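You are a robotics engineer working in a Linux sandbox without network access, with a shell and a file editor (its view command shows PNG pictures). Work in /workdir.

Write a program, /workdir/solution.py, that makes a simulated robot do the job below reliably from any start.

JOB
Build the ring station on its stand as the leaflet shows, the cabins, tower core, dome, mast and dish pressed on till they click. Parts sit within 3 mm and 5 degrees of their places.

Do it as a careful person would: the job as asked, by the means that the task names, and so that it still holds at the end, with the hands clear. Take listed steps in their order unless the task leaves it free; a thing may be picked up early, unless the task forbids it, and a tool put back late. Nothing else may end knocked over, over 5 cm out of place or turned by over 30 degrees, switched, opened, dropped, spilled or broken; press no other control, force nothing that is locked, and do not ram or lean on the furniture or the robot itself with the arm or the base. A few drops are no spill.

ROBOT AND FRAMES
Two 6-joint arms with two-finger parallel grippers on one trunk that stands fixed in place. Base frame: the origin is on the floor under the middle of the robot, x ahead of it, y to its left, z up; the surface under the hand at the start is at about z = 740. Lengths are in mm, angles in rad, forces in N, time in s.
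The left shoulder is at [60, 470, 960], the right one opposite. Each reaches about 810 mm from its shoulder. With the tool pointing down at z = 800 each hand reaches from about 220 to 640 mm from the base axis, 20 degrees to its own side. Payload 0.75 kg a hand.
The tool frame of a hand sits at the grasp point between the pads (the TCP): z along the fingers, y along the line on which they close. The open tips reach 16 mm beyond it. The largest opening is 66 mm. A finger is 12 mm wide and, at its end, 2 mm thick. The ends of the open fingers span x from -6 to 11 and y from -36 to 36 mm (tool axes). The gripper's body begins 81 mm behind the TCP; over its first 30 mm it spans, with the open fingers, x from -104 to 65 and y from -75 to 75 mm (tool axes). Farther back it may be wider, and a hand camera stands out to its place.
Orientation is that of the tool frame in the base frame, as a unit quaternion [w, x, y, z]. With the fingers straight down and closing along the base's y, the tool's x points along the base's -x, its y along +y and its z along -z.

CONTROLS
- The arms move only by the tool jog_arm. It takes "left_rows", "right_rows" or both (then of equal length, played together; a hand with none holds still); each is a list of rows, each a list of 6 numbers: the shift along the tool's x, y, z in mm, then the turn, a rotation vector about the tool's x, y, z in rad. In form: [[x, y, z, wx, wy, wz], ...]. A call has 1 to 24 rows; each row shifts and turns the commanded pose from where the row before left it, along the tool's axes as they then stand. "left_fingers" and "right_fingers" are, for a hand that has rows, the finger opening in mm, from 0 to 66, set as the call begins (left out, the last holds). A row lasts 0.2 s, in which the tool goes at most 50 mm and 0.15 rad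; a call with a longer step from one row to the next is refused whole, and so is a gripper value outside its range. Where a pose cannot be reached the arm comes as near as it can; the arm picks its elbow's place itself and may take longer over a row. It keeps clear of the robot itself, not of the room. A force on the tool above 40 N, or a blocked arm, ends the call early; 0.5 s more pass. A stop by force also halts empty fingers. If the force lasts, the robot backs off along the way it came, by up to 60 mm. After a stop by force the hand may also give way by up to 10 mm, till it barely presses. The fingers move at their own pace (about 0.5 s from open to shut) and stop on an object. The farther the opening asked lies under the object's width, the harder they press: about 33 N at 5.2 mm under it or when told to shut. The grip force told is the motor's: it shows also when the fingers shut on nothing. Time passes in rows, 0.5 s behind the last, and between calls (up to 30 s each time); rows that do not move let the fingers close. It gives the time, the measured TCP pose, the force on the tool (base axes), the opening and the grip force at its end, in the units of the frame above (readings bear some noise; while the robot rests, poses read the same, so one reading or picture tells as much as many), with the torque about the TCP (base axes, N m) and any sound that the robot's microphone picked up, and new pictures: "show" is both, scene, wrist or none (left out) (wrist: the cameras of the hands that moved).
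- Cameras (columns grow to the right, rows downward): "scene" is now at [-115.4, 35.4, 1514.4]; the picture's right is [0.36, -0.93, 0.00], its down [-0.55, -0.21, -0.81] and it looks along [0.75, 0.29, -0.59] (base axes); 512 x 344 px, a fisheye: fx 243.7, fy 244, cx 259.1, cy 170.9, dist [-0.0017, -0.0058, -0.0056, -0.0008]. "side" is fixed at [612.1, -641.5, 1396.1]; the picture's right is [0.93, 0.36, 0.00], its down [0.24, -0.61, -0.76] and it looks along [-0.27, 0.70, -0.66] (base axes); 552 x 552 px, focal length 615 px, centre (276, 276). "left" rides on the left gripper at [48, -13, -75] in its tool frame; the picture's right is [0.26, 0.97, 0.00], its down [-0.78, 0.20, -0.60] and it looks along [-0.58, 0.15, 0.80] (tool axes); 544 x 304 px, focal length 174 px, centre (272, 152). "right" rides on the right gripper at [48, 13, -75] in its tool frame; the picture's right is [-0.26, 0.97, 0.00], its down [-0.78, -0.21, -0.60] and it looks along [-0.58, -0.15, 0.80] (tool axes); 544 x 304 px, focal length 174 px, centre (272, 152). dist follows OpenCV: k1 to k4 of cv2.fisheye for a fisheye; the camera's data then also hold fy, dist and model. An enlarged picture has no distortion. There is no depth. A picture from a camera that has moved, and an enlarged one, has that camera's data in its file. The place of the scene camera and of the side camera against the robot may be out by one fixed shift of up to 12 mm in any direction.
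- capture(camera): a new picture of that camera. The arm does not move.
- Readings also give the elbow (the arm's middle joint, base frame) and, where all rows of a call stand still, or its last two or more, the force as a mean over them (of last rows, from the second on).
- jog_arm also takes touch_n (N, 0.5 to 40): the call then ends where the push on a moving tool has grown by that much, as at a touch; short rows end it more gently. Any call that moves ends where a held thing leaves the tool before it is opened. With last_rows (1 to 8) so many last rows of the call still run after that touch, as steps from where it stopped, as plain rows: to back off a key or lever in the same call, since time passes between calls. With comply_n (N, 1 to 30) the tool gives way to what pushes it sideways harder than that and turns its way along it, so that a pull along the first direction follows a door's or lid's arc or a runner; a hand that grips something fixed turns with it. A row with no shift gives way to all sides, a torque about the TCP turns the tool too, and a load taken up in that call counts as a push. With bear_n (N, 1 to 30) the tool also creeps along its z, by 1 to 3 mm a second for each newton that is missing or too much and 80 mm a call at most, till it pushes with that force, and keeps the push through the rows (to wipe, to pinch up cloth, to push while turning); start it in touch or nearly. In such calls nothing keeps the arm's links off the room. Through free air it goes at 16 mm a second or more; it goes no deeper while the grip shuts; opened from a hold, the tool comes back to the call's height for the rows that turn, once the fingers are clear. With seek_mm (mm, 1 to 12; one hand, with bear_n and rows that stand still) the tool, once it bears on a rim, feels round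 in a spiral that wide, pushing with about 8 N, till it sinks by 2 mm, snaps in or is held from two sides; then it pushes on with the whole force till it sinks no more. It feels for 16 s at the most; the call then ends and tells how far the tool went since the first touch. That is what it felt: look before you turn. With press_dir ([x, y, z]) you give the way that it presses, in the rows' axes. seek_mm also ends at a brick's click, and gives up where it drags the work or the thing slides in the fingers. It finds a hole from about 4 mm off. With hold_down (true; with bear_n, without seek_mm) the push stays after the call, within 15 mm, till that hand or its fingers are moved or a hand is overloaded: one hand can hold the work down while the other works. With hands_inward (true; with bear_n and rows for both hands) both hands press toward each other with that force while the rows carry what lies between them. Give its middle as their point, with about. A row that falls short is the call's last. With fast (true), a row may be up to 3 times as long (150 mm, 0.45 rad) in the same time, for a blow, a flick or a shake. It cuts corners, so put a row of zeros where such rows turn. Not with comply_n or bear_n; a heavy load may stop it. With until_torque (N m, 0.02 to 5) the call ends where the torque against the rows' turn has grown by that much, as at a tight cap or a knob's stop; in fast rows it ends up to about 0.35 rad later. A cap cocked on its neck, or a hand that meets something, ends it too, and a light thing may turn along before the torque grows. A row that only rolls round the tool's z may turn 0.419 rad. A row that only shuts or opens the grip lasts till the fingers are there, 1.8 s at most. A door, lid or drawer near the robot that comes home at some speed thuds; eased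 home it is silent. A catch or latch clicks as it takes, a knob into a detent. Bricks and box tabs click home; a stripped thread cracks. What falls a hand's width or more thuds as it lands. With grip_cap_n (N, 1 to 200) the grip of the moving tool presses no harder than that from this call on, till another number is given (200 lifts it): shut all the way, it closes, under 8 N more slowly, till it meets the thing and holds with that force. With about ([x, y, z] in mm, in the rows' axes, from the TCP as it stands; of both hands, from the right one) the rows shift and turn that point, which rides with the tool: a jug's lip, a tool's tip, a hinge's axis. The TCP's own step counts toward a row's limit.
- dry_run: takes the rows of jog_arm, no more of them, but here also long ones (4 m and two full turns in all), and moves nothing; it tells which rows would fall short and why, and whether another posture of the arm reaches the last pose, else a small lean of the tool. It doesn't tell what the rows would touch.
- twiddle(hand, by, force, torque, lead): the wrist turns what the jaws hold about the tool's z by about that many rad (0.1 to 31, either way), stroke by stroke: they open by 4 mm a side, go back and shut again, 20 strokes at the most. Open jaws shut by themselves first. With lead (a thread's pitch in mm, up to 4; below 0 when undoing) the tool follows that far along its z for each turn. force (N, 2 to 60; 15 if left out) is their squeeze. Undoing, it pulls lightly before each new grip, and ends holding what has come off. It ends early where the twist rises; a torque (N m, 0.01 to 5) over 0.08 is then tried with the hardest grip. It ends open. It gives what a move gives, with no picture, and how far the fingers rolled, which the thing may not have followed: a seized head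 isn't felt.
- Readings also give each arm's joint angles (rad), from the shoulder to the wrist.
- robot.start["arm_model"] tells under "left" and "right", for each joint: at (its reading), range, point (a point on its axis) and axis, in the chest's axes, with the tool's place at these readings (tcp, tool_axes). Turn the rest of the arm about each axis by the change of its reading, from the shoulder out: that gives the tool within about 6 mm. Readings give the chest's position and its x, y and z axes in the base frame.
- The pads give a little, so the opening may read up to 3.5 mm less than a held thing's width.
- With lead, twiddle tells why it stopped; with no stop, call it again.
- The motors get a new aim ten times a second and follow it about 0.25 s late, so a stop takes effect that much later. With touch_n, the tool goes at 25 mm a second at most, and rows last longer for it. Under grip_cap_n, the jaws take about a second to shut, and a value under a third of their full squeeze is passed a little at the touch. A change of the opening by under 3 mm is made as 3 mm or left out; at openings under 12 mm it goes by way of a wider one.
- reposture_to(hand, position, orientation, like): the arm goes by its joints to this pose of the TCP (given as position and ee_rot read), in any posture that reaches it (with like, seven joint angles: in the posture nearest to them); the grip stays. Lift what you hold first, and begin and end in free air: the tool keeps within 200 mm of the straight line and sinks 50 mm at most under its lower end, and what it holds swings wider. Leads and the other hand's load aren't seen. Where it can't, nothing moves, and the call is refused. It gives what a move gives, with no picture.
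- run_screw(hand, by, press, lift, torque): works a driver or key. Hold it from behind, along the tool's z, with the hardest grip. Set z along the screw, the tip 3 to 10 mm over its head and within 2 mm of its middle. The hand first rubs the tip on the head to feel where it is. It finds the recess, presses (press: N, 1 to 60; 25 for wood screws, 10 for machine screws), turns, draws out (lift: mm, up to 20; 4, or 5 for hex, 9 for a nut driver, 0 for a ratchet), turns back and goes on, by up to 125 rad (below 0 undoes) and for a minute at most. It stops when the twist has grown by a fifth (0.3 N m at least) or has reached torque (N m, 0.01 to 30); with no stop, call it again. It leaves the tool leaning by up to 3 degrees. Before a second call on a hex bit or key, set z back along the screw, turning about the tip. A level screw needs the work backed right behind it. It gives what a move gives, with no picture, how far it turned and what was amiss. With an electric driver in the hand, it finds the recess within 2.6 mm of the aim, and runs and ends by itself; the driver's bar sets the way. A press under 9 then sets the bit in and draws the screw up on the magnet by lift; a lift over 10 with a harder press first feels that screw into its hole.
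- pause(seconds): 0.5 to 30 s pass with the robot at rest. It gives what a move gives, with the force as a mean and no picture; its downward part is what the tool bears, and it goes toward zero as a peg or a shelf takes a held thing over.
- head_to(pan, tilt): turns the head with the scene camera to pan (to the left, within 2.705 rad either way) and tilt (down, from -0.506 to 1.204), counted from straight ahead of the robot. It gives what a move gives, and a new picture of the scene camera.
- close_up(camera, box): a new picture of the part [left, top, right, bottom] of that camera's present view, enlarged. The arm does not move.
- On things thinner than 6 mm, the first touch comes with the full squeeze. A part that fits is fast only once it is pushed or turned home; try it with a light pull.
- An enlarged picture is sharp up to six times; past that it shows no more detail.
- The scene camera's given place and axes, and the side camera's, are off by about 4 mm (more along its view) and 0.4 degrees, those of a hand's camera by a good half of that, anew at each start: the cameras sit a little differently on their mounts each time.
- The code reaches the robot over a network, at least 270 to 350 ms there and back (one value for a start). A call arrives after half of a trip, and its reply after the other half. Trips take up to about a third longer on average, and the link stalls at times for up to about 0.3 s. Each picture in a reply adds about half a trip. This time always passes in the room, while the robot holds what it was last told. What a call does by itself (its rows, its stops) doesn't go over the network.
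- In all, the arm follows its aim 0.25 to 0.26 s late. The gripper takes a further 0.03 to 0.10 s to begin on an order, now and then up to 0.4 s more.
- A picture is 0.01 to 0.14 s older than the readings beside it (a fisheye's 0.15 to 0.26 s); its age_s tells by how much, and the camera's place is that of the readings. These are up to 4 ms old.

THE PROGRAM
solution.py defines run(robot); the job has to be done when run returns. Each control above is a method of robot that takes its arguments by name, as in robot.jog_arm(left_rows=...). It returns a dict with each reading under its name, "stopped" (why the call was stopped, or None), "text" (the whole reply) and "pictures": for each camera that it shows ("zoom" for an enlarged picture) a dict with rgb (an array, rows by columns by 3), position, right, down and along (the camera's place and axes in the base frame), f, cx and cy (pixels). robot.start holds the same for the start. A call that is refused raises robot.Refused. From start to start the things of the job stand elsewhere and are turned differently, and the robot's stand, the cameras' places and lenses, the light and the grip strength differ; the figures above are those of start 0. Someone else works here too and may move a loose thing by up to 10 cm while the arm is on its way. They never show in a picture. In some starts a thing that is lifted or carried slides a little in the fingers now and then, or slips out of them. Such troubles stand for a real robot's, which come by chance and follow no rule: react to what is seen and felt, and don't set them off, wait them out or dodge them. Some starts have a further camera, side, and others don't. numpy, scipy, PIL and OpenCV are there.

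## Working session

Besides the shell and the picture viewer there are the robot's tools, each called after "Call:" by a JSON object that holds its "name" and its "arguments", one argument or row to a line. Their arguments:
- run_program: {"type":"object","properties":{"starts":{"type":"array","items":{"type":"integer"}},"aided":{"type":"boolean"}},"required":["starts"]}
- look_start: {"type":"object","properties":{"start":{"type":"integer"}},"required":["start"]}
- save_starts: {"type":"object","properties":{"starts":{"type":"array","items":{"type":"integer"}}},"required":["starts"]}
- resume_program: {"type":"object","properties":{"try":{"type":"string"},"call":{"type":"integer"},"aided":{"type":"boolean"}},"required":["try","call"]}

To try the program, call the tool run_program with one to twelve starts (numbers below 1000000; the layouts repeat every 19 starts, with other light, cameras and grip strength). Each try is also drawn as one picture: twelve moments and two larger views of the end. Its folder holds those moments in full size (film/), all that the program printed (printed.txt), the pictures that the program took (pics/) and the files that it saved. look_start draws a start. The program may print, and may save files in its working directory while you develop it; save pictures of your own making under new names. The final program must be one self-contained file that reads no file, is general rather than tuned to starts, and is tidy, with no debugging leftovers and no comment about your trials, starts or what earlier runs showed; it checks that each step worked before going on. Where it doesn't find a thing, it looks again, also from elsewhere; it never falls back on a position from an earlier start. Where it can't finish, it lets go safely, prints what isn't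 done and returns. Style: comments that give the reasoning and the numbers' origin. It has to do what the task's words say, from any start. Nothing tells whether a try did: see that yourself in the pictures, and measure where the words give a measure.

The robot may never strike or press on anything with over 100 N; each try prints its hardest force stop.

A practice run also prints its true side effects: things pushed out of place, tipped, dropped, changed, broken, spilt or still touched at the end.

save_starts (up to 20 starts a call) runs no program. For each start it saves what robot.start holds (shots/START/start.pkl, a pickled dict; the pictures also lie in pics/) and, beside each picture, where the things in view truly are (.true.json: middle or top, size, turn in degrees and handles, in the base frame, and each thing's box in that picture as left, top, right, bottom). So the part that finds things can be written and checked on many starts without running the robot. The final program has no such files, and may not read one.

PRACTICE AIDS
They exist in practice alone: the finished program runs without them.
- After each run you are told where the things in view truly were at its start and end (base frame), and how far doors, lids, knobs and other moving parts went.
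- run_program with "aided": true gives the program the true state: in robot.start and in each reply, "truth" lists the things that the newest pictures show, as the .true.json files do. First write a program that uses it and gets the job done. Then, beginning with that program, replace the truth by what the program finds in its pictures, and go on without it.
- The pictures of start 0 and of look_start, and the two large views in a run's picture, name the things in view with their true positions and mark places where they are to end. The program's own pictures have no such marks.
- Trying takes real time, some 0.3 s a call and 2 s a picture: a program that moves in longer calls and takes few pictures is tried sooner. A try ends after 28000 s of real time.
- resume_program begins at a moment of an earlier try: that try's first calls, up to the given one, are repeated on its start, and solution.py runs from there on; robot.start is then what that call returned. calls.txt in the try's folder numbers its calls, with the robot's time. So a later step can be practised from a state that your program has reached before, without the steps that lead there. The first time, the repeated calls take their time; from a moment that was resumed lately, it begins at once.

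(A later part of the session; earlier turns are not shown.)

```bash
cd /workdir; cat src/g_job.py src/h_build.py
```

```text
from f_plan import *

# ---------------------------------------------------------------------------------------------
# Moving about, and calibrating the arms
# ---------------------------------------------------------------------------------------------

PARKED = {'left': shift(200, 520, 1100) @ DOWN, 'right': shift(200, -560, 1100) @ DOWN}     # out of the head's view
# Ways (mm ahead and up) to shift a stop on a route when the leaflet, a panel or the robot's plate is too near.
DETOURS = [(0, 0), (0, 25), (-25, 0), (25, 0), (0, 50), (-50, 10), (50, 10), (0, 90), (-80, 40), (50, 90), (0, 150), (-120, 80)]
# The expected size of the six joints' offsets (rad) and of the hand's own shift (mm).
OFFSET_SIZE = np.r_[rad([1.5, 1, 1, 3, 2.5, 2.5]), 1.5, 1.5, 2.5]


def say(*words, **more):    #DEBUG
    pass    #DEBUG


class Workplace:
    """The two arms and the scene. One arm works at a time, while the other is parked."""

    def __init__(self, robot):
        self.robot, self.scene = robot, Scene(robot)
        self.arms = [Arm(robot, 'left'), Arm(robot, 'right')]
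        self.sightings, self.stand_poses, self.head_shift = [], [], np.zeros(2)

    def skyline(self):
        """The height that clears the station, wherever it may have been moved to."""
        return TABLE + self.scene.station.ends[..., 2].max() + 15

    def lowest(self, arm, T):
        P = np.r_[CORNERS, [TIP + (0, y, 0) for y in (-arm.opening / 2, arm.opening / 2)]]
        if arm.held:
            P = np.r_[P, carry(arm.held.P, arm.held.kind.skin[::10])]
        return carry(T, P)[:, 2].min()

    def room(self, arm, q, space):
        """The room round a hand and what it holds."""
        T = arm.tool(q)
        gaps = [arm.plate_gap(T, q), space.gap(T, 0, 66, False)]
        return min(gaps + [space.part_gap(arm.held.kind, T @ arm.held.P)] if arm.held else gaps)

    def raised(self, arm, q, height, ahead=0):
        """The joint angles q with the hand's lowest point brought to that height; the wrist stays as it is if it can't follow."""
        T = arm.tool(q)
        high = arm.joints_for(arm.within_reach(shift(ahead, 0, height - self.lowest(arm, T)) @ T))
        if high[4] < LOW[4] or np.abs(high - q)[3:].max() > 1.2:
            high[3:] = q[3:]
        return np.clip(high, LOW, HIGH)

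    def route(self, arm, goal):
        """Stops on the way to goal: just over the skyline, so that a part that slips doesn't fall far, and round what is higher."""
        space = Space(self.scene)
        heights = [max(self.skyline(), self.lowest(arm, arm.tool(q))) for q in (arm.q, goal)]
        ends = [self.raised(arm, q, height) for q, height in zip((arm.q, goal), heights)]
        step = apart(*map(arm.tool, ends))
        count = int(max(norm(step[:3]) / 40, np.abs(ends[1] - ends[0]).max() / .3)) + 2
        stops = []
        for k, (q, height) in enumerate(zip(np.linspace(*ends, count), np.linspace(*heights, count))):
            options = []
            for ahead, up in DETOURS if 0 < k < count - 1 else DETOURS[:2]:
                stop = self.raised(arm, q, height + up, ahead)
                options.append((min(self.room(arm, stop, space), 18), stop))
                if options[-1][0] == 18:
                    break
            stops.append(max(options, key=lambda o: o[0])[1])
        return stops

    def travel(self, arm, T, opening=None):
        for other in self.arms:
            if other is not arm and T is not PARKED[arm.name]:
                self.park(other)
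        goal, arm.parked = np.clip(arm.joints_for(arm.within_reach(T)), LOW, HIGH), False
        direct = self.scene.stand is None or not differ(arm.tool(), T, 60, 17)
        arm.follow([goal] if direct else self.route(arm, goal) + [goal], 25 if arm.held else 40, opening)
        arm.command(arm.aim)        # a long run of jogs leaves the command some mm off

    def park(self, arm):
        if not arm.parked:
            self.travel(arm, PARKED[arm.name])
            arm.parked = True

    def withdraw(self, arm):
        """Takes a held part out of the head's view of the stand, but keeps it over a tray in case it slips."""
        spots = [np.array([x, -270 * arm.side]) for x in (380, 440, 500)]
        poses = []
        for spot in spots:
            yaw = arm.side * np.arctan2(*(spot - arm.shoulder[:2])[::-1])
            T = arm.tool(np.r_[yaw, arm.q[1:]])
            poses.append(shift(*spot - T[:2, 3], self.skyline() + 5 - self.lowest(arm, T)) @ T)
        self.travel(arm, min(poses, key=arm.strain))

    def clear_view(self):
        for arm in self.arms:
            self.withdraw(arm) if arm.held else self.park(arm)

    def lookouts(self, arm, point, near, far, count):
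        """Easy poses, clear of everything, from which the hand's camera looks at a point from near to far mm away."""
        dice, space, tools = np.random.default_rng(1), Space(self.scene), []
        sight = arm.eye[:3, :3] @ unit(np.array([0, -.33, 1]))        # above the fingers in the picture
        for _ in range(2500):
            R = turn(np.r_[dice.uniform(-.8, .8, 2), 0]) @ (about_z(dice.uniform(-PI, PI)) @ DOWN)[:3, :3]
            T = pose(R, point - R @ (arm.eye[:3, 3] + sight * dice.uniform(near, far)))
            if (R @ sight)[2] < -.55 and arm.strain(T) < 2:
                if self.lowest(arm, T) > self.skyline() + 30 and space.gap(T, 0, 66, False) > 30:
                    tools.append(T)
                    if len(tools) == count:
                        break
        return tools

    def scan(self, arm, point):
        """Searches the table round a point from straight above, where the hand's camera sees more than the head's."""
        def camera(T):
            return (T @ arm.eye)[:3, 3]
        tools = self.lookouts(arm, point, 380, 480, 60)
        if tools:
            self.travel(arm, min(tools, key=lambda T: angle(camera(T) - point, UP) + .05 * arm.strain(T)), 66)
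            tiles = [arm.picture((u, v, u + 190, v + 106)) for u in (92, 262) for v in (0, 90)]       # all that is above the fingers
            view = mosaic(tiles, camera(arm.tool())[2] - TABLE)
            self.scene.find_parts(view)
            say('scan', len(self.scene.loose), [(t.kind.name[:4], round(float(t.merit), 2)) for t in self.scene.loose], show=(view, [(t.kind.shape, t.T) for t in self.scene.loose + self.scene.trays]))    #DEBUG

    def look_around(self, point, points, count):
        """About so many pictures that take in the points, by the hands that can get there, from sides well apart."""
        near = max(200, self.skyline() + 80 - point[2])
        choices = [(arm, tools) for arm in self.arms for tools in [self.lookouts(arm, point, near, near + 60, 30)] if tools]
        views, sides = [], [UP]
        for arm, tools in choices:
            ways = [(T @ arm.eye)[:3, 3] - point for T in tools]
            for _ in range(min(count // len(choices), len(tools))):
                k = np.argmax([min(angle(way, side) for side in sides) - .2 * arm.strain(T) for T, way in zip(tools, ways)])
                sides.append(ways[k])
                self.travel(arm, tools[k], 66)
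                views.append(arm.look(points, 1.1))
        return views

    def search_around(self, point):
        """Searches a place from several sides for parts that have fallen there, however they lie."""
        scene, point = self.scene, np.r_[point[:2], TABLE + 35]
        views = self.look_around(point, ball(point, 115), 4) if scene.lacks() else []
        say('before', keep=(views, scene, point))    #DEBUG
        for kind in (k for k in KINDS.values() if len(views) > 1 and scene.missing(k)):
            scene.find_fallen(views, kind, point)
        say('fallen', [(t.kind.name, round(float(t.merit), 2), t.centre, round(np.degrees(angle(t.T[:3, 2], UP)))) for t in scene.loose if t.fallen], scene.lacks())    #DEBUG

    def viewpoints(self, arm, count):
        """Poses from which to look at the stand, chosen one by one to tell most about the joints' offsets."""
        stand, gains = self.scene.stand.T, []
        tools = self.lookouts(arm, stand[:3, 3] + 45 * UP, 190, 330, 120)
        for T in tools:
            q, S = arm.joints_for(T), inv(T) @ stand
            moved = [inv(arm.tool(q + d[:6]) @ shift(*d[6:9])) @ stand @ shift(*d[9:11], 0) @ about_z(d[11]) for d in np.eye(12) * 1e-4]
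            J = np.array([apart(S, M) for M in moved]).T * 1e4
            far = norm(S[:3, 3]) / 200
            gains.append(J.T @ inv(doubt_from(stand, T, .4, .2) + doubt(stand, .3 * far ** 2, .15 * far)) @ J)
        known, chosen = np.diag(np.r_[OFFSET_SIZE, 8, 8, .02] ** -2), []
        for _ in range(min(count, len(tools))):
            k = max(set(range(len(tools))) - set(chosen), key=lambda k: np.linalg.slogdet(known + gains[k])[1])
            known = known + gains[k]
            chosen.append(k)
        route, q = [], arm.q
        while chosen:
            k = min(chosen, key=lambda k: np.abs(arm.joints_for(tools[k]) - q).max())
            chosen.remove(k)
            route.append(tools[k])
            q = arm.joints_for(tools[k])
        return route

    def solve_offsets(self):
        """Least squares over all sightings: each arm's offsets, the head camera's slip, and the stand's poses."""
        def stands(x):
            return [shift(*x[18:20] + d[:2], 0) @ T @ about_z(d[2]) for T, d in zip(self.stand_poses, x[20:].reshape(-1, 3))]

        def misfit(x):
            for arm, part in zip(self.arms, x[:18].reshape(2, 9)):
                arm.offset, arm.reach = part[:6], part[6:]
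            poses = stands(x)
            return np.concatenate([x / size] + [weight @ apart(S, inv(arm.tool(q)) @ poses[k]) for arm, q, S, weight, k in self.sightings])
        size = np.r_[OFFSET_SIZE, OFFSET_SIZE, 10, 10, np.tile([1.5, 1.5, .01], len(self.stand_poses))]
        x = least_squares(misfit, np.zeros(len(size)), x_scale=size, loss='soft_l1', f_scale=2).x
        misfit(x)
        self.scene.correct_slip(np.r_[x[18:20] - self.head_shift, 0])
        self.head_shift = x[18:20]
        self.scene.move_stand(stands(x)[-1])

    def calibrate(self, arm):
        """Looks at the stand from several sides. If it was moved meanwhile, the views count for nothing."""
        scene, first = self.scene, len(self.sightings)
        scene.move_stand(scene.stand_seen())
        self.stand_poses.append(shift(*-self.head_shift, 0) @ scene.stand.T)
        try:
            for T in self.viewpoints(arm, 7):
                self.travel(arm, T, 66)
                if arm.eye is arm.eye_read:
                    arm.find_eye()
                rough = len(self.sightings) - first < 2
                view = arm.look(scene.stand.points(), 1.7 if rough else 1.2)
                cov = doubt_from(scene.stand.T, view.tool, *((8, 3) if rough else (3, 1.5))) + doubt(scene.stand.T, 3, 1)
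                fit = locate(scene.station, view, scene.stand.T, cov, 55 if rough else 25, rad([-8, -4, 0, 4, 8] if rough else [-3, 0, 3]))
                fit = Fit(scene.station, [view], fit.T, cov)
                say('calibrate', arm.name, 'match %.2f' % fit.match, apart(scene.stand.T, fit.T) * (1, 1, 1, 57, 57, 57))    #DEBUG
                if fit.match > .55:
                    weight = np.linalg.cholesky(inv(4 * fit.cov + doubt_from(fit.T, view.tool, .4, .2))).T
                    self.sightings.append((arm, view.q, inv(view.tool) @ fit.T, weight, len(self.stand_poses) - 1))
                    self.solve_offsets()
            self.park(arm)
            moved = apart(shift(*self.head_shift, 0) @ self.stand_poses[-1], scene.stand_seen())
            say('stand moved', moved, np.degrees(arm.offset), arm.reach, scene.slip, arm.eye[:3, 3] - arm.eye_read[:3, 3])    #DEBUG
            arm.calibrated = norm(moved[:2]) < 4 and len(self.sightings) - first >= 4
        finally:
            if not arm.calibrated:
                del self.sightings[first:]
                self.solve_offsets()
        if not arm.calibrated:
            raise Trouble(f'the {arm.name} arm is not calibrated')
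from g_job import *

# ---------------------------------------------------------------------------------------------
# Taking parts and fitting them
# ---------------------------------------------------------------------------------------------

# Forces (N) tried in turn on a part that has to click. The arm stops itself at a reading of 40 N.
CLICK_FORCES = (8, 12, 16, 20, 24, 28)
# Where a part that won't go on is tried next (mm along and across the camera's line of sight). The chamfers
# catch it from about 1.5 mm off.
RETRIES = [(0, 0), (0, 0), (1.4, 0), (-1.4, 0), (0, 1.4), (0, -1.4), (2.8, 0), (-2.8, 0)]
PADS = shift(*TIP - 4 * UP)     # where the fingers bear on a part, and about which it swings
DEGREES = np.array([1, 1, 1, 57.3, 57.3, 57.3])     #DEBUG


class Held:
    """A part in a hand. P is its pose in the tool's frame, and usual where it is expected to stay."""

    def __init__(self, thing, grasp, source, P):
        self.thing, self.kind, self.grasp, self.width, self.source = thing, thing.kind, grasp, grasp.width, source
        self.P = self.usual = P
        self.deliveries = 0

    def barely(self):
        """Whether it has slid so far that the fingertips hold it by less than 4 mm."""
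        points = carry(self.P, self.kind.skin)
        points = points[np.abs(points[:, 0] - TIP[0]) < 6]
        return not (points[np.abs(points[:, 1]) > self.width / 2 - 1.5, 2] < TIP[2] - 4).any()


class Handler(Workplace):
    """The single operations: taking a part, setting it down, fitting it, pressing it home."""

    def __init__(self, robot):
        super().__init__(robot)
        self.planner = Planner(self.scene, self.arms)
        self.lost_at = None       # where the hand was when it last missed a part

    def look_at(self, arm, thing):
        view = arm.look(np.r_[thing.points(), ball(thing.centre, thing.kind.radius * .6 + 12)])
        return view.variant(cover=self.scene.beside(thing))

    def inspect(self, arm, thing):
        """Finds a part and its surroundings exactly with the hand's camera."""
        kind, scene = thing.kind, self.scene
        if thing.place is not None:
            self.find_station(arm)
            return
        scene.refresh(arm.look(ball(thing.centre, 85)))
        view, fixed = self.look_at(arm, thing), scene.holder_of(kind, thing.T) is not None

        def refine(T):
            """Lying flat is the rule; a tilt, as on a tray's rim, has to be borne out clearly better."""
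            flat = scene.resting(kind, T)
            cov = doubt(flat, (4, 4, .8), (1, 1, 2 if fixed else 8))
            fit = Fit(kind.shape, [view], locate(kind.shape, view, flat, cov, 10, rad([0] if fixed else [-10, 0, 10])).T, cov)
            if not fixed:
                cov = doubt(flat, (4, 4, 3), (7, 7, 8))
                tilted = Fit(kind.shape, [view], fit.T, cov, Fit(kind.shape, [view], fit.T, cov).T, 1)
                fit = tilted if tilted.match > fit.match + .06 else fit
< truncated lines 275-511 >
...(0, 0, kind.entry + height) @ seat(), held.P[:3, 3], within, 3)
            view = arm.look(np.r_[carry(arm.tool() @ held.P, kind.skin), ball(carry(stand @ place, kind.entry * UP), 30)], 1.15)
            before = held.P
            self.see_held(arm, view)
            if differ(before, held.P, 4, 5):        # too much to be put right this close to the station
                raise Trouble(f'the {kind.name} has slid in the fingers')
            seen = self.see_station(view, rough, 1.2, .7, insist=True)
            stand = stand if seen is None else seen
            miss = arm.miss(shift(0, 0, kind.entry + height) @ seat(), held.P[:3, 3])
            say('miss', miss * DEGREES)    #DEBUG
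            if norm(miss[:2]) < 1.5 and norm(miss[3:5]) < .03:
                break
        arm.settle(shift(0, 0, kind.entry + 2.5) @ seat(), held.P[:3, 3], within, 4)
        say('lined up', arm.miss(shift(0, 0, kind.entry + 2.5) @ seat(), held.P[:3, 3]) * DEGREES)    #DEBUG
        return seat()

    def lower(self, arm, seat, heights, forces):
        """Steps down through these heights over the seat. Where the part sticks it is pushed; False if it stays stuck."""
        kind, foot = arm.held.kind, arm.held.P[:3, 3]
        within = np.array([.3, .3, .6, .008, .008, .05 if kind.symmetry == ROUND else .35 / kind.radius])

        def height():
            return -arm.miss(seat, foot)[2]
        for goal in heights:
            if height() > goal + .5:
                arm.step(shift(0, 0, goal) @ seat, foot, within, free=False)
                say('lowered', goal, arm.miss(seat, foot) * DEGREES, arm.force)    #DEBUG
        for force in forces:
            if height() < heights[-1] + 1.3:
                break
            arm.bear(shift(0, 0, height()) @ seat, foot, -force * UP)
            say('pushed', force, arm.miss(seat, foot) * DEGREES, arm.force)    #DEBUG
        return height() < heights[-1] + 1.3

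    def press(self, arm, T, point, forces):
        """Bears down with that point of the tool, at about T, ever harder until a click is heard."""
        clicks = arm.clicks
        # The ring overhangs the stand's foot by 20 mm; a push that slants inward there keeps it from tipping.
        out = (carry(T, point) - self.scene.stand.T[:3, 3]) * (1, 1, 0)
        way = -UP - .18 * unit(out) * (norm(out) > 60)
        for force in forces:
            height = -arm.miss(T, point)[2]
            if arm.clicks > clicks or height < -4:
                break
            arm.bear(shift(0, 0, height) @ T, point, force * way)
            say('pressed', force, arm.miss(T, point) * DEGREES, arm.force)    #DEBUG
        arm.bear(shift(0, 0, -arm.miss(T, point)[2]) @ T, point, 0 * way)
        say('relaxed', arm.miss(T, point) * DEGREES, arm.force)    #DEBUG

    def thread(self, arm, seat):
        """Lowers the lined-up part onto its pegs. Gives the seat as they define it, or None if the part sticks."""
        kind, foot = arm.held.kind, arm.held.P[:3, 3]
        if not self.lower(arm, seat, kind.entry + np.array([1, -1.5, -4.5]), (3, 6)):
            return None
        seat, end = shift(*-arm.miss(seat, foot)[:2], 0) @ seat, 3 if kind.clicks else .5
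        self.lower(arm, seat, np.r_[np.arange(kind.entry - 8, end + 1.5, -4), end], (5, 10))
        return seat if arm.miss(seat, foot)[2] > -4.3 else None

    def fit_in(self, arm, plan):
        """Lines the held part up with its place, lowers it onto its pegs and presses it home."""
        scene, held, kind, thing = self.scene, arm.held, arm.held.kind, arm.held.thing
        place, clicks = inv(scene.stand.T) @ plan.target, arm.clicks
        for k, (along, across) in enumerate(RETRIES):
            if k % 2 == 0:
                if k:
                    self.hover(arm, arm.tool())
                stand = self.find_station(arm)
            ahead = unit(arm.tool()[:3, :3] @ SIGHT * (1, 1, 0))
            aimed = self.line_up(arm, place, stand, along * ahead + across * np.cross(UP, ahead))
            seat = self.thread(arm, aimed)
            if seat is not None or arm.clicks > clicks:
                break
            arm.rise(kind.entry + 10 + arm.miss(aimed, held.P[:3, 3])[2], 5)
        else:
            thing.failed.append((arm, held.grasp))
            raise Trouble(f'the {kind.name} would not go on')
        scene.put_on(thing, plan.place)
        try:
            if arm.clicks == clicks:
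                self.press(arm, seat, held.P[:3, 3], CLICK_FORCES if kind.clicks else (4,))
                thing.home = not kind.clicks and arm.miss(seat, held.P[:3, 3])[2] > -2
        finally:
            self.let_go(arm, held.width + 2 * RELEASE)
            thing.clicked = arm.clicks > clicks
        self.check_fitted(arm, thing)

    def fit_seated(self, views, thing):
        """Fits a part on its pegs, at any height. views are pairs of a picture and the station's pose in it."""
        kind, others = thing.kind, self.scene.station_without(thing)
        views = [v.variant(inv(stand) @ v.camera, [(others, pose())]) for v, stand in views]
        fits = [Fit(kind.shape, views, shift(0, 0, z) @ thing.place, doubt(thing.place, (.8, .8, 2.5), 2)) for z in np.arange(0, kind.entry, 5)]
        fit = max(fits, key=lambda f: f.score - 3 * abs(f.T[2, 3] - thing.place[2, 3]))       # in doubt, it is seated
        say('placed', kind.name, 'clicked' * thing.clicked, 'match %.2f n %d' % (fit.match, fit.count), apart(thing.place, fit.T) * DEGREES, show=(views[0], [(kind.shape, fit.T)]) if len(views) == 1 else None)    #DEBUG
        return fit

    def check_fitted(self, arm, thing):
        """Looks whether a part is on its pegs, and whether it is all the way down."""
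        scene, kind = self.scene, thing.kind
        view = arm.look(np.r_[thing.points(), ball(thing.centre, 45)], 1.2)
        stand = self.see_station(view, scene.stand.T, 2, 1, thing)
        fit = self.fit_seated([(view, scene.stand.T if stand is None else stand)], thing)
        if fit.match < .45 and not thing.clicked:
            scene.forget(thing)
            self.lost_at = thing.centre
            raise Trouble(f'the {kind.name} is not in its place')
        thing.high = max(0, fit.T[2, 3] - thing.place[2, 3])
        thing.home = thing.home or thing.clicked or thing.high < 2 and not kind.clicks

    def press_home(self, thing):
        """Presses on top of a part that is on its pegs but hasn't clicked or gone right down."""
        thing.pushes += 1
        plan = self.planner.pressing(thing)
        if plan is None:
            raise Trouble(f'the {thing.kind.name} cannot be pressed on')
        arm, place = plan.arm, inv(self.scene.stand.T) @ plan.target
        self.hover(arm, shift(0, 0, thing.high + 12) @ plan.target @ plan.grasp.G)
        arm.grip(plan.grasp.width)
        clicks, T = arm.clicks, self.find_station(arm, thing) @ place @ plan.grasp.G
        self.come_down(arm, shift(0, 0, thing.high + 8) @ T)
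        arm.settle(shift(0, 0, thing.high + 3) @ T, TIP, (.4, .4, 1, .02, .02, .03))
        arm.line(shift(0, 0, -1) @ T, 2)
        self.press(arm, T, TIP, CLICK_FORCES if thing.kind.clicks else (5, 10))
        thing.clicked = thing.clicked or arm.clicks > clicks
        thing.home = not thing.kind.clicks and abs(arm.miss(T, TIP)[2]) < 2
        arm.rise(45, 12)
        arm.grip(40)
        self.check_fitted(arm, thing)


class Builder(Handler):
    """Decides what to do next from what is known, and takes stock anew after any trouble."""

    MOST_TROUBLES, MOST_MOVES = 30, 120

    def __init__(self, robot):
        super().__init__(robot)
        self.scanned = False        # whether the hands have looked over the table since a part was last missed
        self.reviewed = False       # whether they have looked the station over since there was cause to
        self.pops = 0

    def take_stock(self):
        """Gets the hands out of the way and surveys the table."""
        for arm in self.arms:
            if not arm.parked and self.lowest(arm, arm.tool()) < (self.skyline() - 10):
                arm.command(arm.q - arm.lag(arm.q).mean(0))
                arm.rise(40, 10)
            if arm.held:
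                self.still_held(arm)
        self.clear_view()
        self.reviewed = False
        if self.scene.stand is None:
            self.scene.first_survey()
        elif any(arm.held for arm in self.arms):
            self.scene.move_stand(self.scene.stand_seen())
        else:
            self.scene.survey()
            self.scanned = self.scanned and not self.scene.lacks()

    def search(self, everywhere):
        """Scans the trays, and while parts are lacking, the place where one was missed, the station and the table round it."""
        scene = self.scene
        for point in [self.lost_at] * (self.lost_at is not None) + [scene.stand.centre] * everywhere:
            self.search_around(point)
        spots = [t.centre for t in scene.trays] + [scene.stand.centre + (x, y, 0) for x in (-60, 60) for y in (-60, 60)][::1 if everywhere else 3]
        for k, spot in enumerate([self.lost_at] * (self.lost_at is not None) + spots):
            if scene.lacks() or not scene.built and k < len(scene.trays):
                self.scan(self.arms[int(spot[1] < scene.stand.centre[1])], np.r_[spot[:2], TABLE])
        self.scanned, self.lost_at = True, None

    def seek(self, kind):
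        """Looks farther afield for a kind of part that hasn't been found."""
        self.scene.phantoms = self.scene.phantoms[len(self.scene.phantoms) // 2 + 1:]
        self.clear_view()
        self.scene.survey(ALL_TILES, 400)
        self.search(True)
        if not any(t.kind is kind for t in self.scene.loose):
            raise Trouble(f'no {kind.name} is to be seen')

    def review(self):
        """Looks the station over. What is gone has to be found again, and what stands high pressed."""
        scene = self.scene
        views = self.look_around(scene.stand.T[:3, 3] + 90 * UP, carry(scene.stand.T, scene.station.ends.reshape(-1, 3)), 2)
        views = [(view, self.see_station(view, scene.stand.T, 3, 1.5)) for view in views]
        views = [(view, stand) for view, stand in views if stand is not None]
        if not views:
            raise Trouble('the station is not where it was')
        covered = False      # the tower's highest part vouches for those under it, which it mostly hides
        for thing in scene.built[::-1]:
            in_tower = not thing.place[:2, 3].any()
            if in_tower and covered:
                continue
            fit = self.fit_seated(views, thing)
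            high = fit.T[2, 3] - thing.place[2, 3]
            covered = covered or in_tower and fit.match > .55 and high < 2.5
            if fit.count > 80 and fit.match < .3:
                scene.forget(thing)
                self.scanned = False
            elif fit.count > 80 and fit.match > .55 and high > 2.5:
                thing.high, thing.home = high, False
        self.reviewed = True

    def advance(self):
        """Does the next thing that is needed; False when nothing is left."""
        scene, kind = self.scene, self.scene.due()
        uncalibrated, holding = ([a for a in self.arms if test(a)] for test in (lambda a: not a.calibrated, lambda a: a.held))
        unpressed = [t for t in scene.built if not t.home and t.pushes < 2]
        things = [t for t in scene.loose if t.kind is kind]
        if uncalibrated:
            self.calibrate(uncalibrated[0])
        elif holding:
            self.deliver(self.planner.onward(holding[0], holding[0].held.deliveries < 4))
        elif sum(arm.pops for arm in self.arms) > self.pops:
            # Something has popped off. Whatever is still on its pegs and open from above is pressed again.
            self.review()
            self.pops, clicking = sum(arm.pops for arm in self.arms), [t for t in scene.built if t.kind.clicks]
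            for thing in [t for t in clicking if t.kind.name == 'cabin'] + clicking[-1:]:
                thing.home, thing.pushes = False, 1
        elif unpressed:
            self.press_home(unpressed[0])
        elif scene.built and not self.reviewed:
            self.review()
        elif kind is None:
            return False
        elif not self.scanned:
            self.search(False)
        elif not things:
            self.seek(kind)
        else:
            self.checkpoint(kind.name)    #DEBUG
            self.fetch(things)
        return True

    def fetch(self, things):
        """One move toward fitting one of the things. If none is found, the fingers may next brush past their neighbours."""
        plan = self.planner.plan([t for t in things if t.fallen]) or self.planner.plan(things)      # a fallen one is in the way
        if plan is None or plan.thing.looks > 4:
            self.planner.least = max(self.planner.least - 1.5, -5.5)
            self.scanned = False
            if plan is None:
                raise Trouble(f'no hand can take the {things[0].kind.name}')
        plan = self.approach(plan)
        if plan:
            self.pick(plan)
            self.planner.least = -1.
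            self.deliver(plan)
            # Parts that merely lie on their pegs are looked over before the next step locks them in.
            self.reviewed = self.scene.due() is things[0].kind or things[0].kind.clicks and self.scene.due() is not None

    def build(self):
        upset, troubles = self.scene.stand is None, 0
        for _ in range(self.MOST_MOVES):
            try:
                if upset:
                    self.take_stock()
                upset = False
                if not self.advance():
                    break
            except (Trouble, self.robot.Refused) as trouble:
                say('TROUBLE', trouble)    #DEBUG
                upset, troubles = True, troubles + 1
                if troubles == self.MOST_TROUBLES:
                    break

    def finish(self):
        """Sets down what is still held and takes the hands away."""
        for arm in self.arms * 3:
            try:
                if arm.held:
                    self.deliver(self.planner.onward(arm, False))
                if not arm.parked and self.lowest(arm, arm.tool()) < self.skyline() - 10:
                    arm.rise(40, 10)
                self.park(arm)
            except (Trouble, self.robot.Refused) as trouble:
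                say('TROUBLE', trouble)    #DEBUG
                continue

    def undone(self):
        lines = [f'{len(self.scene.open_places(KINDS[name]))} {name} not fitted' for name, _ in STEPS if self.scene.open_places(KINDS[name])]
        return lines + [f'a {t.kind.name} has not gone home' for t in self.scene.built if not t.home]

    def checkpoint(self, name):    #DEBUG
        pass    #DEBUG


def run(robot):
    builder = Builder(robot)
    try:
        builder.build()
    finally:
        builder.finish()
    print('Not done: ' + '; '.join(builder.undone()) if builder.undone() else 'The station is built.')
```

```bash
cd /workdir; sed -n 55,300p src/h_build.py
```

```text
            cov = doubt(flat, (4, 4, .8), (1, 1, 2 if fixed else 8))
            fit = Fit(kind.shape, [view], locate(kind.shape, view, flat, cov, 10, rad([0] if fixed else [-10, 0, 10])).T, cov)
            if not fixed:
                cov = doubt(flat, (4, 4, 3), (7, 7, 8))
                tilted = Fit(kind.shape, [view], fit.T, cov, Fit(kind.shape, [view], fit.T, cov).T, 1)
                fit = tilted if tilted.match > fit.match + .06 else fit
            return fit

        def worth(fit):
            return fit.match * fit.count / (fit.count + 20) * (norm(carry(fit.T, kind.middle) - thing.centre) < 30)
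        fit = Fit(kind.shape, [view], thing.T, doubt_from(thing.T, shift(*thing.centre), 2, 3)) if thing.fallen else refine(thing.T)
        if worth(fit) < .62 and not fixed and not thing.fallen:       # the survey may have mistaken how it lies
            small = view.shrunk(1.4 * norm(thing.centre - view.camera[:3, 3]) / view.f)
            guesses = sorted(scene.candidates(small, kind, small.project(thing.centre), kind.free_rests), key=lambda t: -t.merit)
            fit = max([fit] + [refine(t.T) for t in guesses[:3]], key=worth)
        say('inspect', kind.name, 'match %.2f n %d' % (fit.match, fit.count), carry(fit.T, kind.middle) - thing.centre, 'tilt %.1f' % np.degrees(angle(fit.T[:3, 2], UP)), show=(view, [(kind.shape, fit.T)] + [(t.kind.shape, t.T) for t in scene.trays + scene.loose if t is not thing]))    #DEBUG
        if worth(fit) < .45:
            scene.forget(thing)
            scene.phantoms.append(thing)
            self.search_around(thing.centre)
            raise Trouble(f'the {kind.name} is not where it was')
        thing.T = fit.T

    def look_pose(self, arm, plan):
        """Backed off from a grasp, so that the part shows above the fingers in the picture."""
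        space, T = Space(self.scene), plan.tool
        if plan.grasp.width < 5:        # from there a plate would show edge on, which tells little
            T = min((T @ about_x(a) for a in (-.45, .45)), key=lambda U: arm.strain(U @ shift(0, 0, -75)))
        for lift, back in ((0, 75), (20, 75), (40, 50), (70, 50), (70, 20), (110, 50), (110, 0)):
            L = arm.within_reach(shift(0, 0, lift) @ T @ shift(0, 0, -back))
            q = arm.joints_for(L)
            if space.gap(L, 0, 66, False) > 15 and self.lowest(arm, L) > TABLE + 45 and arm.plate_gap(L, q) > 10 and q[4] > LOW[4]:
                break
        return L

    def approach(self, plan):
        """Looks at the part and plans again with what shows. Gives None if another move may now be better."""
        arm, thing = plan.arm, plan.thing
        for _ in range(3):
            planned = plan.tool
            self.travel(arm, self.look_pose(arm, plan), 66)
            self.inspect(arm, thing)
            again = self.planner.move(thing, arm)
            if again is None or again.cost > plan.cost + 6 and thing.looks < 2:
                thing.looks += 1
                return None
            plan = again
            if not differ(planned, plan.tool, 25, 30):
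                break
        return plan

    def pick(self, plan):
        arm, thing, kind, grasp, T = plan.arm, plan.thing, plan.thing.kind, plan.grasp, plan.tool
        say('pick', arm.name, kind.name, 'cost %.1f' % plan.cost, 'lean %.0f' % np.degrees(angle(T[:3, 2], -UP)), 'width', grasp.width, 'skew', np.degrees(turn_of(grasp.skew)), carry(T, TIP), 'relay' if plan.place is None else '')    #DEBUG
        arm.line(arm.within_reach(shift(0, 0, 24) @ T), 20, opening=grasp.opening)
        arm.settle(shift(0, 0, 18) @ T, TIP, (1.2, 1.2, 3, .02, .02, .02), 2)
        # A last look, since the part may have been moved while the hand came down.
        view = self.look_at(arm, thing)
        fit = Fit(kind.shape, [view], thing.T, doubt(thing.T, (1.5, 1.5, .7), .1 if grasp.width < 5 else 1.5))
        say('second', 'match %.2f n %d' % (fit.match, fit.count), fit.T[:3, 3] - thing.T[:3, 3], show=(view, [(kind.shape, fit.T)]))    #DEBUG
        if fit.count > 40 and fit.match < .35:
            raise Trouble(f'the {kind.name} has moved')
        pads = carry(T, TIP)
        moved = shift(*carry(fit.T @ inv(thing.T), pads) - pads) if fit.count > 40 and fit.match > .6 else pose()
        T = moved @ T
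        thing.failed.append((arm, grasp))       # until it proves otherwise
        arm.settle(shift(0, 0, 16) @ T, TIP, (.8, .8, 3, .02, .02, .02), 2)
        arm.line(shift(0, 0, 2) @ T, 6)
        if arm.miss(T, TIP)[2] > -8:
            arm.settle(T, TIP, (.8, .8, .7, .025, .025, .025), 3)
        say('at grasp', arm.miss(T, TIP) * DEGREES, arm.force)    #DEBUG
        if arm.miss(T, TIP)[2] < -3:
            raise Trouble(f'something keeps the hand from the {kind.name}')
        # The closing fingers centre the part and square it up; only the error within their plane remains.
        off = inv(arm.tool() @ PADS) @ T @ PADS
        P = PADS @ shift(off[0, 3], 0, off[2, 3]) @ about_y(turn_of(off)[1]) @ inv(grasp.G @ PADS)
        arm.grip(0)
        say('gripped', arm.opening)    #DEBUG
        if not max(1, grasp.width - 4) < arm.opening < grasp.width + 2.5:
            self.let_go(arm, grasp.opening)
            raise Trouble(f'the {kind.name} was not caught')
        thing.relays += thing.place is not None
        way_out = self.way_out(thing)
        self.scene.forget(thing)
        arm.held, taken = Held(thing, grasp, moved @ plan.source, P), arm.tool()
        for step in [10 * UP, 10 * UP + way_out] * bool(way_out.any()) + [35 * UP + way_out]:
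            arm.line(arm.within_reach(shift(*step) @ taken), 6)
        self.still_held(arm)
        if self.tray_lifted(arm):
            arm.line(taken, 4)
            self.scene.loose.append(thing)
            self.let_go(arm, grasp.opening)
            raise Trouble(f'the tray came up with the {kind.name}')
        self.see_held(arm)      # its edges are clearer over the tray than over the dark stand
        thing.failed.pop()

    def way_out(self, thing):
        """The level shift that draws a part out from under the ring, so that it can be lifted without catching on it."""
        points = thing.points()[::5]
        roof = np.concatenate([t.points() for t in [self.scene.stand] + self.scene.built])
        roof = roof[roof[:, 2] > points[:, 2].max()]
        if thing.place is not None or not len(roof):
            return np.zeros(3)
        roof, out = cKDTree(roof[:, :2]), unit((thing.centre - self.scene.stand.centre) * (1, 1, 0))
        return out * next((mm for mm in range(0, 120, 4) if roof.query((points + mm * out)[:, :2])[0].min() > 4), 0)

    def tray_lifted(self, arm):
        """A part that binds on its peg or in its holder takes the light tray with it."""
        for tray in self.scene.trays:
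            if tray.kind.name == 'tower_tray' and (np.abs(inv(tray.T) @ arm.held.source)[:2, 3] < tray.kind.half[:2]).all():
                view = arm.look(tray.points()).variant(cover=self.scene.solids() + [(arm.held.kind.shape, arm.tool() @ arm.held.P)])
                lying = Fit(tray.kind.shape, [view], tray.T, doubt(tray.T, (4, 4, .7), (.2, .2, 2)))
                say('tray', 'match %.2f n %d' % (lying.match, lying.count), apart(tray.T, lying.T) * DEGREES, show=(view, [(tray.kind.shape, lying.T)]))    #DEBUG
                if lying.count > 120 and lying.match < .45:
                    cov = doubt(tray.T, (6, 6, 12), (6, 6, 3))
                    raised = max((Fit(tray.kind.shape, [view], shift(0, 0, z) @ tray.T, cov) for z in (5, 15, 25)), key=lambda f: f.score)
                    say('tray raised', 'match %.2f n %d' % (raised.match, raised.count), apart(tray.T, raised.T) * DEGREES)    #DEBUG
                    return raised.match > lying.match + .1 and carry(raised.T, tray.kind.skin)[:, 2].max() > TABLE + 18
        return False

    def let_go(self, arm, opening):
        arm.held = None
        arm.grip(opening)
        arm.rise(45, 12)

    def still_held(self, arm):
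        if arm.opening < max(1, arm.held.width - 4):
            name, arm.held, self.lost_at = arm.held.kind.name, None, arm.tool()[:3, 3]
            raise Trouble(f'the {name} slipped out')

    def see_held(self, arm, view=None):
        """Measures how the part sits in the fingers. The pads leave it little freedom but to slide and swing between them."""
        self.still_held(arm)
        held = arm.held
        inside = (view or arm.look(carry(arm.tool() @ held.P, held.kind.skin), 1.5)).variant(arm.eye)
        play = .1 if held.width < 5 else 1        # a plate lies quite flat on them

        def fit_near(P, mm, degrees):
            return Fit(held.kind.shape, [inside], P, doubt_from(P, PADS, (mm, .5 * play, mm), (1.2 * play, degrees, 1.5 * play)))
        # Unless it clearly has moved, it still sits as it did.
        fit, slid = fit_near(held.usual, 1, .7), fit_near(held.usual, 3, 4)
        if slid.match > fit.match + .06:
            fit = slid
        if fit.match < .6:
            for a in rad(np.arange(-45, 46, 3 if play < 1 else 9)):
                swung = PADS @ about_y(a) @ inv(PADS) @ held.usual
                other = fit_near(swung if play < 1 else sweep(held.kind.shape, swung, inside, inside.f / 12)[1], 2, 4)
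                if other.match > max(.65, fit.match + .1) and other.count > fit.count / 2:
                    fit = other
        if fit.match > .6 and differ(held.usual, fit.T, 2, 2):
            held.usual = fit.T
            fit = fit_near(held.usual, 1, 1.5)
        say('held', 'match %.2f n %d' % (fit.match, fit.count), np.kron(np.eye(2), held.P[:3, :3]) @ apart(held.P, fit.T) * DEGREES, show=(inside, [(held.kind.shape, fit.T)]) if fit.match < .7 or play < 1 else None)    #DEBUG
        if fit.match > .5:
            held.P = fit.T

    def see_station(self, view, T, mm, degrees, without=None, insist=False):
        """The station's pose as this picture has it, or None. It takes up what calibration has left of the arm's errors."""
        cover = [(arm.held.kind.shape, view.tool @ arm.held.P) for arm in self.arms if arm.held]
        cover += [(without.kind.shape, T @ without.place)] if without else []
        shape = self.scene.station_without(without) if without else self.scene.station
        cov = doubt(T, (mm, mm, .7), (.15, .15, degrees)) + doubt_from(T, view.tool, .6, .25)
        fit = Fit(shape, [view.variant(cover=cover)], T, cov)
        say('station', 'match %.2f n %d' % (fit.match, fit.count), apart(T, fit.T) * DEGREES, show=(view.variant(cover=cover), [(shape, fit.T)] + cover))    #DEBUG
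        if insist and fit.match < .4 and fit.count > 100:
            raise Trouble('the stand has moved')
        return fit.T if fit.match > .5 and fit.count > 60 else None

    def hover(self, arm, T):
        """Goes to a pose near T that is above the whole station, and backed off so that the fingers hide little of it."""
        for back in (35, 0):
            H = T @ shift(0, 0, -back)
            H = arm.within_reach(shift(0, 0, max(0, self.skyline() - 7 - self.lowest(arm, H))) @ H)
            q = arm.joints_for(H)
            if q[4] > LOW[4] and arm.plate_gap(H, q) > 10:
                break
        self.travel(arm, H)

    def find_station(self, arm, without=None):
        """The station's pose, seen from the hover."""
        stand = self.see_station(arm.look(self.scene.stand.points(), 1.1), self.scene.stand.T, 3, 1.5, without)
        if stand is None:
            raise Trouble('the stand is not where it was')
        self.scene.move_stand(stand)
        return stand

    def come_down(self, arm, T):
        """From the hover across to straight above T, then down to it."""
        height = arm.tool()[2, 3] - T[2, 3]
        if height > 3 and norm(arm.tool()[:2, 3] - T[:2, 3]) > 6:
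            arm.line(arm.within_reach(shift(0, 0, height) @ T), 15)
        arm.line(T, 12)

    def deliver(self, plan):
        """Brings the held part where the plan says, planning anew if it has slid in the fingers."""
        arm, held = plan.arm, plan.arm.held
        held.deliveries += 1
        for _ in range(3):
            if differ(inv(plan.grasp.G), held.P, 4, 6):
                # A part that is barely held is not carried in over the station.
                far = norm((arm.tool() - self.scene.stand.T)[:2, 3]) > 120
                plan = self.planner.onward(arm, plan.place is not None and not (far and held.barely()))
            before = held.P
            if plan.place is None:
                self.travel(arm, shift(0, 0, 35) @ plan.target @ plan.grasp.G)
            else:
                self.hover(arm, shift(0, 0, held.kind.entry + 12) @ plan.target @ inv(held.P))
            self.see_held(arm)
            if not differ(before, held.P, 4, 6):
                break
        else:
            raise Trouble(f'the {held.kind.name} keeps sliding')
        self.set_down(arm, plan) if plan.place is None else self.fit_in(arm, plan)

    def set_down(self, arm, plan):
        held = arm.held
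        P = inv(plan.grasp.G) if differ(inv(plan.grasp.G), held.P, 4, 6) else held.P
        T, foot = plan.target @ inv(P), carry(P, held.kind.middle)
        arm.line(shift(0, 0, 8) @ T, 8)
        arm.settle(shift(0, 0, 5) @ T, foot, (2, 2, 1.5, .015, .015, .05), 2)
        arm.line(shift(0, 0, -1) @ T, 3)
        self.still_held(arm)
        say('set down', held.kind.name, arm.miss(T, foot) * DEGREES)    #DEBUG
        if arm.miss(T, foot)[2] < -5 and held.deliveries < 6:
            self.planner.blocked.append(carry(plan.target, held.kind.middle)[:2])
            raise Trouble(f'something lies where the {held.kind.name} was to go')
        held.thing.T = self.scene.resting(held.kind, shift(*-arm.miss(T, foot)[:2], 0) @ plan.target)
        held.thing.relays += 1
        held.thing.fallen = False
        self.scene.loose.append(held.thing)
        tips_over = differ(held.thing.T, plan.target, 99, 20)       # then it needs room to fall between the fingers
        self.let_go(arm, 66 if tips_over else held.width + 2 * RELEASE)

    def line_up(self, arm, place, rough, offset):
        """Holds the part just over its pegs, and corrects by sight till it is in line. Gives the tool's pose with it seated."""
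        held, kind, stand = arm.held, arm.held.kind, rough
        within = np.array([.3, .3, 1, .008, .008, .05 if kind.symmetry == ROUND else .35 / kind.radius])

        def seat():
            return shift(*offset) @ stand @ place @ inv(held.P)
        self.come_down(arm, shift(0, 0, kind.entry + 8) @ seat())
        for height in (4, 3, 3, 3):
            arm.settle(shift(0, 0, kind.entry + height) @ seat(), held.P[:3, 3], within, 3)
            view = arm.look(np.r_[carry(arm.tool() @ held.P, kind.skin), ball(carry(stand @ place, kind.entry * UP), 30)], 1.15)
            before = held.P
            self.see_held(arm, view)
```

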